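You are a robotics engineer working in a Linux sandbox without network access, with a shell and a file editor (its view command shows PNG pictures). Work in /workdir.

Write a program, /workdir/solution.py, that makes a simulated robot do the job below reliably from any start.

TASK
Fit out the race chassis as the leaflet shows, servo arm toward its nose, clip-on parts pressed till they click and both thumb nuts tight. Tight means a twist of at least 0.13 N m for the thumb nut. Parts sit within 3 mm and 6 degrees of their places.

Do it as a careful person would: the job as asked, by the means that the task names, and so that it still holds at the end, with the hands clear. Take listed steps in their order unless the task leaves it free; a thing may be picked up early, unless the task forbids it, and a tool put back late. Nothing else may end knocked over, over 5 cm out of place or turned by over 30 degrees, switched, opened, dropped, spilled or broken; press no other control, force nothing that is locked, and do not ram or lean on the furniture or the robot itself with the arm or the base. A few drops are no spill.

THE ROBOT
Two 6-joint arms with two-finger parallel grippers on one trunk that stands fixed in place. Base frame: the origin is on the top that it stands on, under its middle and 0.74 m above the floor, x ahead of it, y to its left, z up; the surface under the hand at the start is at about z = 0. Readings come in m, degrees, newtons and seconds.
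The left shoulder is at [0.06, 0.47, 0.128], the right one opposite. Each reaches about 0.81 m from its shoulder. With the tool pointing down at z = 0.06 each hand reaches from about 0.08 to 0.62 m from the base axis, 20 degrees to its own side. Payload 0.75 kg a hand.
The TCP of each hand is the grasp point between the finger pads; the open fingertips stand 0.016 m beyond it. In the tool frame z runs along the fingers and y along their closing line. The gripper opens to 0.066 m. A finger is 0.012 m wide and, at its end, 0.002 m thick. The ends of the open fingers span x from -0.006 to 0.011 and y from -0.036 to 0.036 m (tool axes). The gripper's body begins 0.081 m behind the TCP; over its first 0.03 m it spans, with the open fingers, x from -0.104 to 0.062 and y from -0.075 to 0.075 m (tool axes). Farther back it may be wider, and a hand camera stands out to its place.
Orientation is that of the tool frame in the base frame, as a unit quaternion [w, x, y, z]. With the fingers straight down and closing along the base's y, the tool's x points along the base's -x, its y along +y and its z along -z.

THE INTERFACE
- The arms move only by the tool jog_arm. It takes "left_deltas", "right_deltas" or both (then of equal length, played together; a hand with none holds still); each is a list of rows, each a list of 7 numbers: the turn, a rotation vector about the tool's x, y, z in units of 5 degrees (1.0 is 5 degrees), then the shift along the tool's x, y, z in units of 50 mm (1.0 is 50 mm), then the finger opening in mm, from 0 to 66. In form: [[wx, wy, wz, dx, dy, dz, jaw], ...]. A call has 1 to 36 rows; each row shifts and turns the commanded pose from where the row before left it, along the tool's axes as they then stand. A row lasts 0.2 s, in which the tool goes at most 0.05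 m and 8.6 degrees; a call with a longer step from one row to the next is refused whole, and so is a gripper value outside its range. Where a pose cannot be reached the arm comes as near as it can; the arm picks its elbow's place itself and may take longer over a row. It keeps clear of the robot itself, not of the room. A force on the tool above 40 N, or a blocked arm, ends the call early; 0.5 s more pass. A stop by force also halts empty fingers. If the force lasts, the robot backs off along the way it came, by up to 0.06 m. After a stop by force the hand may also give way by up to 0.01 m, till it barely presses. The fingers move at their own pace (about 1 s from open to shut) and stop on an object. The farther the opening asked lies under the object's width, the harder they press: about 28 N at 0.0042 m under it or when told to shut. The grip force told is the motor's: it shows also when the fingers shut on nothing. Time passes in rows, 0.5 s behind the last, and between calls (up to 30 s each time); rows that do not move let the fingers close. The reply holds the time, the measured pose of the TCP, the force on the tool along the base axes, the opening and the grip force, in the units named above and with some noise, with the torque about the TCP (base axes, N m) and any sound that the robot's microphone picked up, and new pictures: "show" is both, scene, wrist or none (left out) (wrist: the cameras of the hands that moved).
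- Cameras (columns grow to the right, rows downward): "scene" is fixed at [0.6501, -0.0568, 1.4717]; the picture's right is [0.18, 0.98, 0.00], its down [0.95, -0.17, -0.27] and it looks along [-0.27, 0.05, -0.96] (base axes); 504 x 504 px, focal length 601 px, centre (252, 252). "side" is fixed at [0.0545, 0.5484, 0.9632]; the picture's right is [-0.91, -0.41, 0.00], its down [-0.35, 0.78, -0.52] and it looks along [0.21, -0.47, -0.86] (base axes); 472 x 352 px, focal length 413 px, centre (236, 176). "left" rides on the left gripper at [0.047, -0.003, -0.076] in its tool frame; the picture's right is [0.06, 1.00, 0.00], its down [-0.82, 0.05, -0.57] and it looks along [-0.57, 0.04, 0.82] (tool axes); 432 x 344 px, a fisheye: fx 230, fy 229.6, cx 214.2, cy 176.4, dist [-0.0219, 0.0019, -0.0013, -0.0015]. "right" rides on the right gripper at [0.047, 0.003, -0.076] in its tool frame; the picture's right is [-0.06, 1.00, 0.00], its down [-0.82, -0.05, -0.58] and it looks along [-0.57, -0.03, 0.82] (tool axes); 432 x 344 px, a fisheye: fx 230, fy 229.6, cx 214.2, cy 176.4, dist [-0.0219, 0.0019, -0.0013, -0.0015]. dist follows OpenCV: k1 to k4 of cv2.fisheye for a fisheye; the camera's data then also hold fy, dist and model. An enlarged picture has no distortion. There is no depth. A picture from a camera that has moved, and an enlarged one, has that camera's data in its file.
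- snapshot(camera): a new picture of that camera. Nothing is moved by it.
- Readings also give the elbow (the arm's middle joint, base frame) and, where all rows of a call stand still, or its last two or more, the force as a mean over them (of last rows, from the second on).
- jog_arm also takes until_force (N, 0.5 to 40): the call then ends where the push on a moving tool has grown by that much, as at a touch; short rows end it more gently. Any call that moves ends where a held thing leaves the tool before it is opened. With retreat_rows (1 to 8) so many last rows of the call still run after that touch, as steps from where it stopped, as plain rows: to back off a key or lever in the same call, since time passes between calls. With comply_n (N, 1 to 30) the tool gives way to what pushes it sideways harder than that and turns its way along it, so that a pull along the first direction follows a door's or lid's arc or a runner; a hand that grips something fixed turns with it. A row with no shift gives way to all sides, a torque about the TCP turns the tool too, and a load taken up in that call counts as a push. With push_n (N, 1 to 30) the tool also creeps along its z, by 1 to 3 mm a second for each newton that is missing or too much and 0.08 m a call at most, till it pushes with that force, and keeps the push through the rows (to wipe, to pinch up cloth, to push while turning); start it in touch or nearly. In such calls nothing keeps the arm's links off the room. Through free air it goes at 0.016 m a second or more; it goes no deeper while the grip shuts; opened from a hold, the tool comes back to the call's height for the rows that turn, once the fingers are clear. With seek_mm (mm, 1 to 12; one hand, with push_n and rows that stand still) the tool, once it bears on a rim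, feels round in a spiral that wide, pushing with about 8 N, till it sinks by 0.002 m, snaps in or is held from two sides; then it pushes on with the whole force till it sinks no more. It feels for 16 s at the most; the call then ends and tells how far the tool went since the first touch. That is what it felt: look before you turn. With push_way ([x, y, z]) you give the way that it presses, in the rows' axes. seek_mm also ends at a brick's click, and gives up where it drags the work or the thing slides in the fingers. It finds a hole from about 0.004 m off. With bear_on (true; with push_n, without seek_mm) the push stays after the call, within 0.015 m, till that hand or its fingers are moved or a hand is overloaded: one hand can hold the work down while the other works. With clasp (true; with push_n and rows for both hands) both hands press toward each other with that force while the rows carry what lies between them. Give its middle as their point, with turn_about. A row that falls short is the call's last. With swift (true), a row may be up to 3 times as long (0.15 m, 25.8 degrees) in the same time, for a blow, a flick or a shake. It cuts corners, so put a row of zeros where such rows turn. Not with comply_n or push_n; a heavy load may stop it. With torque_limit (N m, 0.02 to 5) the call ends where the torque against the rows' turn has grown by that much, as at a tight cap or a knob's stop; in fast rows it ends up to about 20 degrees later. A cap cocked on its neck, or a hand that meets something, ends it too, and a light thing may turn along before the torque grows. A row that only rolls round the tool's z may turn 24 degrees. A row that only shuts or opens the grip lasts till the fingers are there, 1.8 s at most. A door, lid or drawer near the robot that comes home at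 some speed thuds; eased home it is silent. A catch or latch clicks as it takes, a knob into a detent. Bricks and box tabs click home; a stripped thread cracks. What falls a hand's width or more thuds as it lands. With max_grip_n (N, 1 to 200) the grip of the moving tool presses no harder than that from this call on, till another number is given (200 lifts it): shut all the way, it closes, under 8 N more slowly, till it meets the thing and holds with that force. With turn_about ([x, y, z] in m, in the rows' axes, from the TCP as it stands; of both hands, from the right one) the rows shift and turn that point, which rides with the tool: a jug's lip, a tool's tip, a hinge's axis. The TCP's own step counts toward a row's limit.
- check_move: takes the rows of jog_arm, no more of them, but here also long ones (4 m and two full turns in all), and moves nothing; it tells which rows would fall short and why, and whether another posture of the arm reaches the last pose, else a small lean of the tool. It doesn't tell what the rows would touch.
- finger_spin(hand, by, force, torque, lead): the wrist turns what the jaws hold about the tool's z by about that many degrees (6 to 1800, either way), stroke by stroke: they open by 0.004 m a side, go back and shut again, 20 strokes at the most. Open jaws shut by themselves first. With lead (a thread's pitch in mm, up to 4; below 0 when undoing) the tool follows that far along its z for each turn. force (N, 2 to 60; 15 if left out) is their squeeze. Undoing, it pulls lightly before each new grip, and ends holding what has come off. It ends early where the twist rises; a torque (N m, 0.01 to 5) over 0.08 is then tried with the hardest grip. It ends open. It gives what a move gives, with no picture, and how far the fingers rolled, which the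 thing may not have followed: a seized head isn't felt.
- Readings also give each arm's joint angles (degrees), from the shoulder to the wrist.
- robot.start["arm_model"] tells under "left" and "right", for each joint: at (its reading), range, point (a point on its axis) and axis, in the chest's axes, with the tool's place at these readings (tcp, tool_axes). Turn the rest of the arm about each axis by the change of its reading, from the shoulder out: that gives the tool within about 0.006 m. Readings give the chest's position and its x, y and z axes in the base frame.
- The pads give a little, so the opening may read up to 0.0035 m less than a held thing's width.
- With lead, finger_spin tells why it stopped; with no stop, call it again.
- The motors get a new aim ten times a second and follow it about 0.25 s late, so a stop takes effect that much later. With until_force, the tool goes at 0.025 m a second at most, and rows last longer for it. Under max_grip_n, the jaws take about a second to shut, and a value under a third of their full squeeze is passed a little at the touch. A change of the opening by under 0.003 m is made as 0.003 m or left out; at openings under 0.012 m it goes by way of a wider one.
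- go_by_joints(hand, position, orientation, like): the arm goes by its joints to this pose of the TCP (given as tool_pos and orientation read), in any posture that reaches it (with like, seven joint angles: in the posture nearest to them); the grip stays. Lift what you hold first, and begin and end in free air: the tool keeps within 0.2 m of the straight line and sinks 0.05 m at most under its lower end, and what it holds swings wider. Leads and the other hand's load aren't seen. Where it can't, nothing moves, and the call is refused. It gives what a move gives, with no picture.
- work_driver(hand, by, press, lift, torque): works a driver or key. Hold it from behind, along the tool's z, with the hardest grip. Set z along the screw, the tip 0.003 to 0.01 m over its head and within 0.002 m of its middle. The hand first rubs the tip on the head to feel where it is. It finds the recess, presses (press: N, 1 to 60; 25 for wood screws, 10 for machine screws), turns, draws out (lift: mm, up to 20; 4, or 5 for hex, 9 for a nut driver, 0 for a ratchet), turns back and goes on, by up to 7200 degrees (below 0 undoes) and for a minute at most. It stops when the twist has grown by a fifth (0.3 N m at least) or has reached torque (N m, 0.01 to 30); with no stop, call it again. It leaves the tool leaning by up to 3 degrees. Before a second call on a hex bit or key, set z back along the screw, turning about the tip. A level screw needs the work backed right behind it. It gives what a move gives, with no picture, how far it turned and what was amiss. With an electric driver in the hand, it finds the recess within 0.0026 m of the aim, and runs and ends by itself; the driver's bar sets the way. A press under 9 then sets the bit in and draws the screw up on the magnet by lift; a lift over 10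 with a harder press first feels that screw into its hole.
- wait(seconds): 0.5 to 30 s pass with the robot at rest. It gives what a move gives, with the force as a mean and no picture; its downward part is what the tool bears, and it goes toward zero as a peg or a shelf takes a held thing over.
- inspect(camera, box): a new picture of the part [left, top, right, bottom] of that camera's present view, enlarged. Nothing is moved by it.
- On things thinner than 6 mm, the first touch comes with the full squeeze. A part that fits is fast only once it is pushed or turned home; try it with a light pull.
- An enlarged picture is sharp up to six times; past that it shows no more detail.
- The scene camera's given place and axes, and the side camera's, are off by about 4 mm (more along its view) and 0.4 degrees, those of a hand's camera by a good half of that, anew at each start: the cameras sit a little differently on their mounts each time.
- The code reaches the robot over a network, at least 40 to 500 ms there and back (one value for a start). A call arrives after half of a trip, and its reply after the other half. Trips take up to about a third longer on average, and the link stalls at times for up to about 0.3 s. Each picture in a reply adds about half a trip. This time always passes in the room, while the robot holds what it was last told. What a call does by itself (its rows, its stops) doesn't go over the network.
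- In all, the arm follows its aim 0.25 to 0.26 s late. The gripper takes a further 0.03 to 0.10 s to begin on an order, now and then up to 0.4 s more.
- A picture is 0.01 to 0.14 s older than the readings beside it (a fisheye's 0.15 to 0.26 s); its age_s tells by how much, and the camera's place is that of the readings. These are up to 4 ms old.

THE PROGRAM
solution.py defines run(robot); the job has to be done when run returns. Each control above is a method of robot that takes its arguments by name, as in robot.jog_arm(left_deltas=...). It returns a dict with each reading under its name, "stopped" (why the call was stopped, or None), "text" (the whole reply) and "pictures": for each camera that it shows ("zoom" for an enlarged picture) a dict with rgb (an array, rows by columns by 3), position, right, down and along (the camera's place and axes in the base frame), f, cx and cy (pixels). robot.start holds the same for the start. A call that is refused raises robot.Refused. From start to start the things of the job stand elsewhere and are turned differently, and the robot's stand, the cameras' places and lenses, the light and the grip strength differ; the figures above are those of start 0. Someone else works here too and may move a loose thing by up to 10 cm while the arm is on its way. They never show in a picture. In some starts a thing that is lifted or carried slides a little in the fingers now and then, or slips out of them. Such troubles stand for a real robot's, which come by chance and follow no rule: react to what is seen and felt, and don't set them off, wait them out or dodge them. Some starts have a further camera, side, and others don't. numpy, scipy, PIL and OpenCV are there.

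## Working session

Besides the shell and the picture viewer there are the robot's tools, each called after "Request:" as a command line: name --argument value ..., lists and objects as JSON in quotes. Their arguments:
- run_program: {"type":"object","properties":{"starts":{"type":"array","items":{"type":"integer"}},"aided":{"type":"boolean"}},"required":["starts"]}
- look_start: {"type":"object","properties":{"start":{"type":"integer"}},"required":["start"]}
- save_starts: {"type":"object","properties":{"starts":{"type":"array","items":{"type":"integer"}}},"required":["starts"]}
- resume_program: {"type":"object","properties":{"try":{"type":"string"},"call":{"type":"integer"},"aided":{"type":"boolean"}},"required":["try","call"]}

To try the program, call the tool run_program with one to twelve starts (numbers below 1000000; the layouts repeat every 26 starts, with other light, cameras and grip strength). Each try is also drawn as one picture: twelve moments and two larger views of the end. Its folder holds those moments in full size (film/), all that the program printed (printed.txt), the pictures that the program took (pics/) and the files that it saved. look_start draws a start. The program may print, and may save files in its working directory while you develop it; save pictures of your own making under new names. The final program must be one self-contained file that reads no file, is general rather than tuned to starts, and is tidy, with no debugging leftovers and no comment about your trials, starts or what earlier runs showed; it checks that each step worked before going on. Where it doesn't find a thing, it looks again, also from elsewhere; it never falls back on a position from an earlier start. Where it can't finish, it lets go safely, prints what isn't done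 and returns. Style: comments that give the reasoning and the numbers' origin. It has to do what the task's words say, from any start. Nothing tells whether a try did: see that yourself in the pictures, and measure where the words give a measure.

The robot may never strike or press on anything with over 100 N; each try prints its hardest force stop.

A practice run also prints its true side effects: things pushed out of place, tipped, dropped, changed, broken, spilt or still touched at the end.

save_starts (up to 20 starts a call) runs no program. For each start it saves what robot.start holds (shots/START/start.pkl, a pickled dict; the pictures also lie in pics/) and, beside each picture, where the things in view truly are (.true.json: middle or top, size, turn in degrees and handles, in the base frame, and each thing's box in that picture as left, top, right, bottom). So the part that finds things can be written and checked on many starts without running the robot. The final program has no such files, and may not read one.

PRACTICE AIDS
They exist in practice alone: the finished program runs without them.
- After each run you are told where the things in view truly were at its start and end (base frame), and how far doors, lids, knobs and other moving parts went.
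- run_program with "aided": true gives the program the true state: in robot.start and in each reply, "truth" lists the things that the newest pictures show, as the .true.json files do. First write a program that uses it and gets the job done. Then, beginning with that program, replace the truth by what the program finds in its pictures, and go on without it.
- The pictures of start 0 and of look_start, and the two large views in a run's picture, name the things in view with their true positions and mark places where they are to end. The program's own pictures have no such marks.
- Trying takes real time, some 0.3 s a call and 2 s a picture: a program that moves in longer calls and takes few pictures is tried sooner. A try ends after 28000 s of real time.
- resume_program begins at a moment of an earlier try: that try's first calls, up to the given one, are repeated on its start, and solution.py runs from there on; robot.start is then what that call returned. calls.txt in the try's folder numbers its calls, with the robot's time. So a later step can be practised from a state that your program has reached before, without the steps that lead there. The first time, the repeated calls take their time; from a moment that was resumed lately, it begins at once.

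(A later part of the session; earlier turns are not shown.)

```bash
cd /workdir && n=$(grep -n "def grip_nut" solution.py | cut -d: -f1) && sed -n "$n,\$p" solution.py; ls runs/060_start205; cmp solution.py /tmp/solution_059.py && echo same
```

```text
    def grip_nut(self, arm, part):
        """Grips the nut, and returns how high it still stands above its seat.

        The grip is centred anew for each stroke, or it would drag the chassis along.
        """
        nut = self.look_at_nut(arm, part)
        height = misfit(part, nut, self.chassis @ part.seat)[1]
        tool = arm.standing(apply(nut, (0, 0, 4.5)), -STROKE)
        if arm.tool[2, 3] > tool[2, 3] + 8:
            arm.settle(shift(z=11) @ tool, within=1)
            arm.glide(tool, pace=4, free=False)
        arm.settle(tool, tries=4)
        arm.ease()
        arm.set_jaw(0)
        if abs(arm.width - 18) > 3:
            raise Trouble('the fingers missed it')
        if height > part.rest - PITCH:
            # The thread takes a nut only under a light push.
            arm.press(arm.tool, 1.5, TIP)
        # The joints creep to their aim while the wrist turns, and must not lift the chassis by
        # the nut. So the aim has no lead for friction, and bears down with 3 N to cover its error.
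        arm.set_aim(arm.idle_aim() + arm.yield_to(arm.joints, -3 * Z, TIP))
        return height

    def stroke(self, arm):
        """Turns the nut till its twist stops the wrist; returns after how many degrees, if it did."""
        start, stopped_at = arm.tool, None
        try:
            arm.roll(STROKE, torque_limit=TWIST)
        except Stopped as stop:
            if 'torque' not in str(stop):
                raise
            stopped_at = arm.joints[5] * arm.side + STROKE
        if length(gap(arm.tool, start, TIP)[3:5]) > 3.5 and stopped_at is None:
            raise Trouble('the fingers rolled off it')
        arm.ease()
        arm.set_jaw(NUT_OPENING)
        arm.roll(-STROKE)
        return stopped_at

    def tighten(self, part):
        """Runs a nut down: six turns of 0.8 mm take eight strokes.

        It is tight once it is seen to be down (to 3 mm, as one picture can tell), and the
        twist has stopped two strokes on end, the second within the wrist's own give of 35 degrees.
        """
        stud = apply(self.chassis, part.seat[:3, 3])
        arm = self.upright_arm(stud + 10 * Z)
        arm.travel(arm.standing(stud + 30 * Z, -STROKE), NUT_OPENING)
        self.look_at_chassis(arm, part)
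        stops = []
        for _ in range(18):
            height = self.grip_nut(arm, part)
            stopped_at = self.stroke(arm)
            stops = [] if stopped_at is None else stops + [stopped_at]
            if len(stops) > 1 and stopped_at < 35 and height < 3:
                return arm.lift(20)
        # The thread hasn't taken it, so it counts as a loose part again.
        part.T, part.seat = self.place_of(part), None
        raise Trouble("it doesn't get tight")

    # One part after the other

    def make_sure_of(self, part, seat):
        """Finishes with a part that lies on its seat. One that stays loose is taken and put on anew."""
        if part.clips and not self.clicked:
            # A clip that takes askew stays so, and the press may turn it by another degree or two.
            if not self.sits(part, seat, 0.6 * part.entry, 3.5):
                return
            self.press_home(part, seat)
        sits, silent = part.name == 'nut' or self.sits(part, seat), part.clips and not self.clicked
        part.silent_tries += silent
        if sits and not silent:
            part.seat = seat
        elif sits and part.silent_tries > 2 or self.clicked:
            part.seat = seat
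            flaw = 'gave no click' if silent else 'clicked, but looks askew'
            self.doubts.append(f'the {part.name} {flaw}')

    def recover(self, part):
        """Frees the hand: a part that is still held is laid on the table, not dropped."""
        arm, load = self.active, self.load
        if load is not None and load.is_held and not self.clicked:
            with contextlib.suppress(*self.troubles):
                route = self.route_of(part)
                self.set_down(self.carry(route, route.destination(load)))
        if self.load is not None:
            part.T, part.dropped = arm.tool @ load.T, True
        if part.T is not None:
            part.last_seen = apply(part.T, part.shape.middle)
        self.load = part.T = None
        with contextlib.suppress(*self.troubles):
            arm.ease(bearing=True)
            arm.set_jaw(max(arm.jaw, arm.width + 8))
            arm.lift(30)

    def move_on(self, part, failed):
        """Takes a loose part one leg further; failed collects the grasps that go wrong."""
        if part.T is None:
            self.look_for(part)
            for seat in part.seats:
                if has_entered(part, part.T, self.chassis @ seat):
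                    return self.make_sure_of(part, seat)
        route = self.route_of(part)
        move = self.plan(route, failed)
        if move.arm not in part.seen_by:
            seen_by, point = part.seen_by, apply(part.T, part.shape.middle)
            aloft = apply(part.T, part.shape.corners)[:, 2].min() > 8
            if not self.identify(move.arm, point, [part], 12, aloft):
                raise Trouble("it isn't where it was")
            part.seen_by |= seen_by
            return
        self.sounds.clear()
        failed.append(move.grasp)
        self.pick(part, move)
        failed.pop()
        target = self.carry(route, move.target)
        if target.seat is None:
            return self.set_down(target)
        self.insert(target.seat)
        self.let_go(6)
        self.make_sure_of(part, target.seat)

    def fit_part(self, part):
        """A part that lies upside down takes up to eight rounds; the rest are for troubles."""
        failed = []
        self.sounds.clear()
        self.surveyed = []
        for _ in range(20):
            try:
                self.surveyed = self.surveyed or self.survey()
                if part.seat is None:
                    self.move_on(part, failed)
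                if part.seat is not None:
                    if part.name == 'nut':
                        self.tighten(part)
                    return
            except self.troubles as trouble:
                print(f'{part.name}: {trouble}; trying again')
                self.recover(part)
        raise GivenUp(f"the {part.name} won't go on")

    def get_ready(self):
        for _ in range(3):
            try:
                self.calibrate()
                return self.take_stock()
            except self.troubles as trouble:
                print(f'{trouble}; trying again')
        raise GivenUp("the bench can't be made out")

    def do(self):
        left = list(self.parts)
        try:
            self.get_ready()
            while left:
                self.fit_part(left[0])
                left.pop(0)
        except Exception as reason:
            # Whatever has gone wrong, the hand still lets go and clears away.
            self.doubts.append(f"{reason}; not fitted: {', '.join(part.name for part in left)}")
            if self.load is not None:
                self.recover(self.load.part)
        with contextlib.suppress(*self.troubles):
            self.park(self.active)
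        print('Not done: ' + '; '.join(self.doubts) if self.doubts else 'The chassis is fitted out.')


def run(robot):
    Job(robot).do()
calls.txt
film
film.png
pics
printed.txt
solution.py
same
```

```bash
cd /workdir && grep -n -i -E "start [0-9]|run [0-9]|trial|earlier run|tuned|layout|self\.note|self\.show|self\.keep|print\(" solution.py; python -m pyflakes solution.py 2>/dev/null; head -5 runs/060_start205/calls.txt; for d in runs/059_start* runs/060_start*; do echo "$d snaps=$(grep -c -i snap $d/calls.txt) torque=$(grep -c -i 'torque' $d/calls.txt)"; done
```

```text
2491:                print(f'{part.name}: {trouble}; trying again')
2501:                print(f'{trouble}; trying again')
2518:        print('Not done: ' + '; '.join(self.doubts) if self.doubts else 'The chassis is fitted out.')
1 1.6 s go_by_joints
2 6.9 s jog_arm
3 7.9 s go_by_joints
4 11.6 s jog_arm
5 11.8 s inspect
runs/059_start182 snaps=0 torque=0
runs/059_start183 snaps=0 torque=0
runs/059_start184 snaps=0 torque=0
runs/059_start185 snaps=0 torque=0
runs/059_start186 snaps=0 torque=0
runs/059_start187 snaps=0 torque=0
runs/059_start188 snaps=0 torque=0
runs/059_start189 snaps=0 torque=0
runs/059_start190 snaps=0 torque=0
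runs/059_start191 snaps=0 torque=0
runs/059_start192 snaps=0 torque=0
runs/059_start193 snaps=0 torque=0
runs/060_start194 snaps=0 torque=0
runs/060_start195 snaps=0 torque=0
runs/060_start196 snaps=0 torque=0
runs/060_start197 snaps=0 torque=0
runs/060_start198 snaps=0 torque=0
runs/060_start199 snaps=0 torque=0
runs/060_start200 snaps=0 torque=0
runs/060_start201 snaps=0 torque=0
runs/060_start202 snaps=0 torque=0
runs/060_start203 snaps=0 torque=0
runs/060_start204 snaps=0 torque=0
runs/060_start205 snaps=0 torque=0
```

Request:
run_program --starts '[206,207]'

```text
start 206: the program ran to its end; ended at 1951 s after 1011 calls; force stops 0; side effects: none; picture: runs/061_start206/film.png
truly, at the start (base frame, m): steering servo middle [0.296, 0.261, 0.028], turned 89.0 degrees; radio receiver middle [0.306, 0.326, 0.014], turned -108.0 degrees; speed controller middle [0.426, 0.244, 0.017], turned -91.0 degrees; brushless motor middle [0.284, -0.371, 0.024], turned -90.0 degrees; race battery middle [0.256, -0.291, 0.019], turned 110.0 degrees; battery brace middle [0.413, -0.4, 0.014], turned -162.0 degrees; buggy wing middle [0.461, -0.288, 0.02], turned -90.0 degrees; servo arm middle [0.362, 0.246, 0.013], turned -91.0 degrees; receiver cover middle [0.364, 0.299, 0.017], turned 11.0 degrees; cooling fan middle [0.513, 0.237, 0.012], turned 19.0 degrees; heat sink middle [0.52, -0.41, 0.022], turned 4.0 degrees; thumb nut middle [0.464, 0.303, 0.013], turned -100.0 degrees; thumb nut middle [0.44, 0.378, 0.009], turned 179.0 degrees; wing clamp middle [0.498, 0.336, 0.013], turned -91.0 degrees; race chassis middle [0.375, -0.015, 0.052], turned -90.0 degrees; radio parts board middle [0.397, 0.285, 0.003], turned -91.0 degrees
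truly, at the end (base frame, m): steering servo middle [0.375, 0.098, 0.05], turned -90.0 degrees; radio receiver middle [0.345, 0.054, 0.036], turned -90.0 degrees; speed controller middle [0.404, 0.053, 0.039], turned -90.0 degrees; brushless motor middle [0.368, -0.077, 0.046], turned -90.0 degrees; race battery middle [0.374, -0.015, 0.041], turned -90.0 degrees; battery brace middle [0.374, -0.015, 0.06], turned 90.0 degrees; buggy wing middle [0.375, -0.203, 0.101], turned -90.0 degrees; servo arm middle [0.385, 0.106, 0.074], turned -90.0 degrees; receiver cover middle [0.346, 0.053, 0.039], turned 90.0 degrees; cooling fan middle [0.404, 0.053, 0.053], turned 0.0 degrees; heat sink middle [0.375, -0.077, 0.055], turned -89.0 degrees; thumb nut middle [0.435, -0.015, 0.063], turned 134.0 degrees; thumb nut middle [0.315, -0.015, 0.063], turned -143.0 degrees; wing clamp middle [0.375, -0.191, 0.097], turned -89.0 degrees; sensor plug middle [0.285, 0.485, 0.006], turned 90.0 degrees; sensor plug middle [0.285, 0.527, 0.006], turned 90.0 degrees
cover: it isn't where it was; trying again
The chassis is fitted out.

start 207: the program ran to its end; ended at 2191 s after 987 calls; force stops 0; side effects: none; picture: runs/061_start207/film.png
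truly, at the start (base frame, m): steering servo middle [0.334, 0.384, 0.026], turned -174.0 degrees; radio receiver middle [0.213, 0.376, 0.014], turned -148.0 degrees; speed controller middle [0.216, 0.222, 0.017], turned -12.0 degrees; brushless motor middle [0.249, -0.38, 0.024], turned -91.0 degrees; race battery middle [0.232, -0.273, 0.019], turned 110.0 degrees; battery brace middle [0.523, -0.373, 0.014], turned 75.0 degrees; buggy wing middle [0.382, -0.279, 0.02], turned 97.0 degrees; servo arm middle [0.271, 0.275, 0.013], turned -99.0 degrees; receiver cover middle [0.402, 0.225, 0.017], turned -100.0 degrees; cooling fan middle [0.459, 0.305, 0.011], turned -175.0 degrees; heat sink middle [0.341, -0.382, 0.022], turned -91.0 degrees; thumb nut middle [0.451, 0.226, 0.013], turned -69.0 degrees; thumb nut middle [0.341, 0.207, 0.009], turned -115.0 degrees; wing clamp middle [0.4, 0.378, 0.012], turned 133.0 degrees; race chassis middle [0.325, -0.015, 0.052], turned -90.0 degrees; set-up jig middle [0.325, -0.004, 0.007], turned -90.0 degrees
truly, at the end (base frame, m): steering servo middle [0.325, 0.098, 0.05], turned -90.0 degrees; radio receiver middle [0.296, 0.054, 0.036], turned -90.0 degrees; speed controller middle [0.353, 0.054, 0.039], turned -90.0 degrees; brushless motor middle [0.318, -0.076, 0.046], turned -90.0 degrees; race battery middle [0.325, -0.014, 0.041], turned -90.0 degrees; battery brace middle [0.325, -0.015, 0.06], turned 90.0 degrees; buggy wing middle [0.324, -0.202, 0.101], turned -89.0 degrees; servo arm middle [0.335, 0.106, 0.074], turned -90.0 degrees; receiver cover middle [0.296, 0.054, 0.039], turned 90.0 degrees; cooling fan middle [0.353, 0.054, 0.053], turned -90.0 degrees; heat sink middle [0.325, -0.076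, 0.055], turned -90.0 degrees; thumb nut middle [0.385, -0.014, 0.063], turned -160.0 degrees; thumb nut middle [0.265, -0.014, 0.063], turned -72.0 degrees; wing clamp middle [0.324, -0.19, 0.097], turned 90.0 degrees; sensor plug middle [0.234, 0.485, 0.006], turned 90.0 degrees; sensor plug middle [0.234, 0.527, 0.006], turned 90.0 degrees
The chassis is fitted out.
```

```bash
cd /workdir && cat sheet.py | head -30; ls runs/060_start205/pics | tail -8
```

```text
import sys,glob,cv2,numpy as np,os
run,a,b=sys.argv[1],int(sys.argv[2]),int(sys.argv[3]);cols=int(sys.argv[4]) if len(sys.argv)>4 else 8;s=int(sys.argv[5]) if len(sys.argv)>5 else 160
fs=sorted(((int(os.path.basename(f).split('_')[0]),f) for f in glob.glob(f'runs/{run}/pics/*.png')))
ims=[]
for n,f in fs:
    if a<=n<=b:
        im=cv2.resize(cv2.imread(f),(s,s),interpolation=cv2.INTER_AREA)[::-1,::-1].copy();cv2.putText(im,str(n),(3,16),0,0.55,(0,255,255),2);ims.append(im)
while len(ims)%cols: ims.append(np.zeros((s,s,3),np.uint8))
cv2.imwrite('pics/m.png',np.vstack([np.hstack(ims[i:i+cols]) for i in range(0,len(ims),cols)]))
print(len(ims))
989_zoom.json
989_zoom.png
990_zoom.json
990_zoom.png
993_zoom.json
993_zoom.png
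994_zoom.json
994_zoom.png
```

View /workdir/runs/061_start207/film.png

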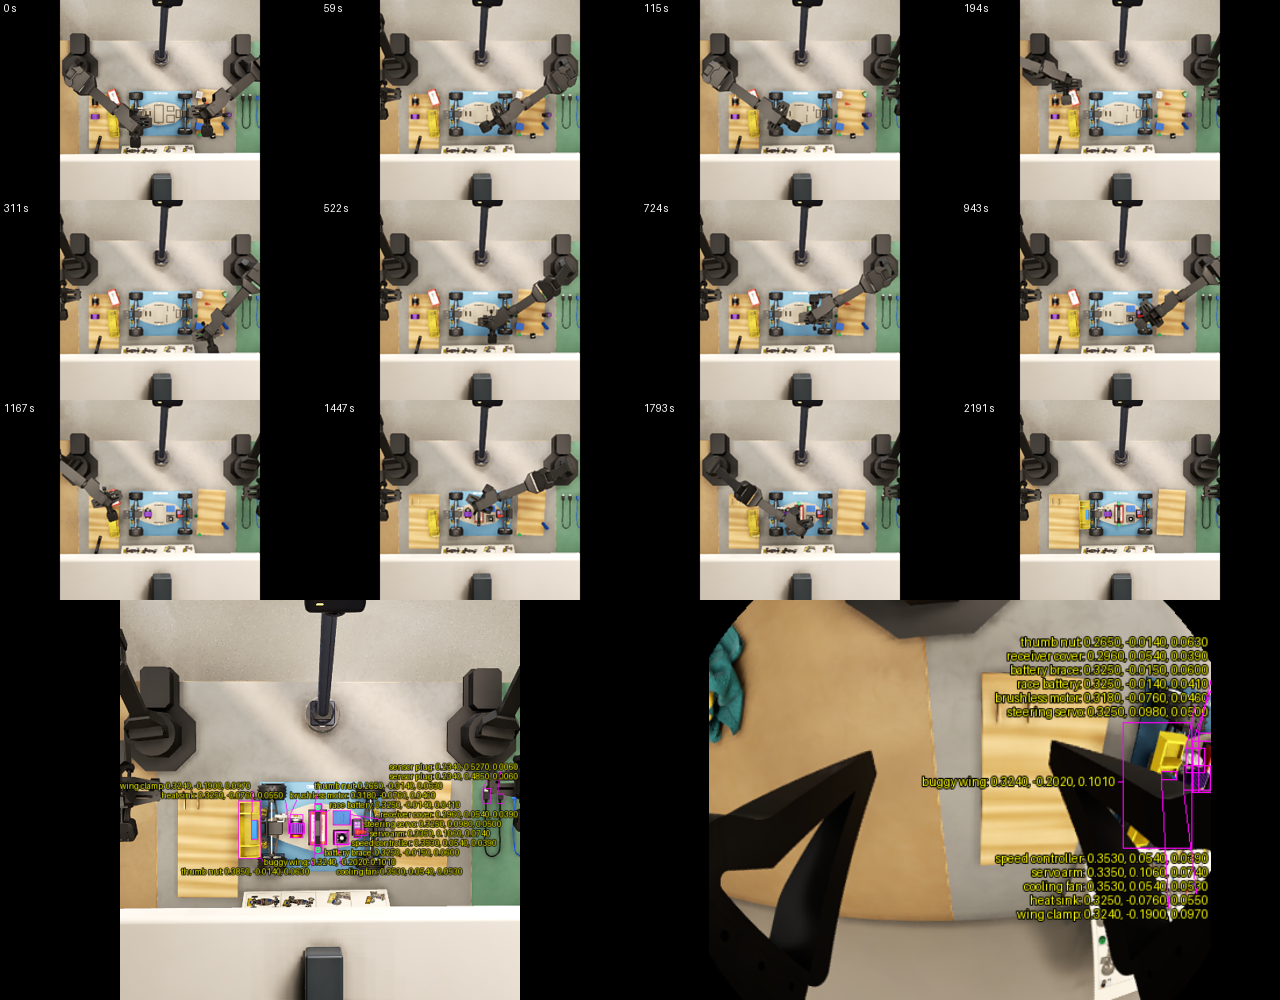

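```bash
cd /workdir; cmp solution.py runs/061_start207/solution.py && echo "solution.py is the file that was run"; for d in runs/059_start* runs/06[01]_start*; do echo "$d: $(tr '\n' '|' < $d/printed.txt)"; done | cut -c1-230; python sheet.py 061_start207 1020 1100 4 300
```

```text
solution.py is the file that was run
runs/059_start182: The chassis is fitted out.|
runs/059_start183: nut: the fingers don't get round it; trying again|The chassis is fitted out.|
runs/059_start184: servo arm: stopped in row 3 (left hand): the held thing left the tool; the commanded pose is now the measured one; trying again|The chassis is fitted out.|
runs/059_start185: The chassis is fitted out.|
runs/059_start186: speed controller: it isn't where it was; trying again|The chassis is fitted out.|
runs/059_start187: nut: it isn't where it was; trying again|The chassis is fitted out.|
runs/059_start188: The chassis is fitted out.|
runs/059_start189: receiver: the fingers don't get round it; trying again|cover: out of reach; trying again|wing: the arm fell behind; trying again|The chassis is fitted out.|
runs/059_start190: nut: it isn't where it was; trying again|The chassis is fitted out.|
runs/059_start191: The chassis is fitted out.|
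runs/059_start192: brace: there is no way to take it; trying again|The chassis is fitted out.|
runs/059_start193: The chassis is fitted out.|
runs/060_start194: The chassis is fitted out.|
runs/060_start195: nut: out of reach; trying again|The chassis is fitted out.|
runs/060_start196: cover: it isn't where it was; trying again|The chassis is fitted out.|
runs/060_start197: The chassis is fitted out.|
runs/060_start198: nut: the fingers don't get round it; trying again|The chassis is fitted out.|
runs/060_start199: The chassis is fitted out.|
runs/060_start200: The chassis is fitted out.|
runs/060_start201: The chassis is fitted out.|
runs/060_start202: The chassis is fitted out.|
runs/060_start203: The chassis is fitted out.|
runs/060_start204: cover: it isn't where it was; trying again|The chassis is fitted out.|
runs/060_start205: receiver: it isn't where it was; trying again|The chassis is fitted out.|
runs/061_start206: cover: it isn't where it was; trying again|The chassis is fitted out.|
runs/061_start207: The chassis is fitted out.|
12
```

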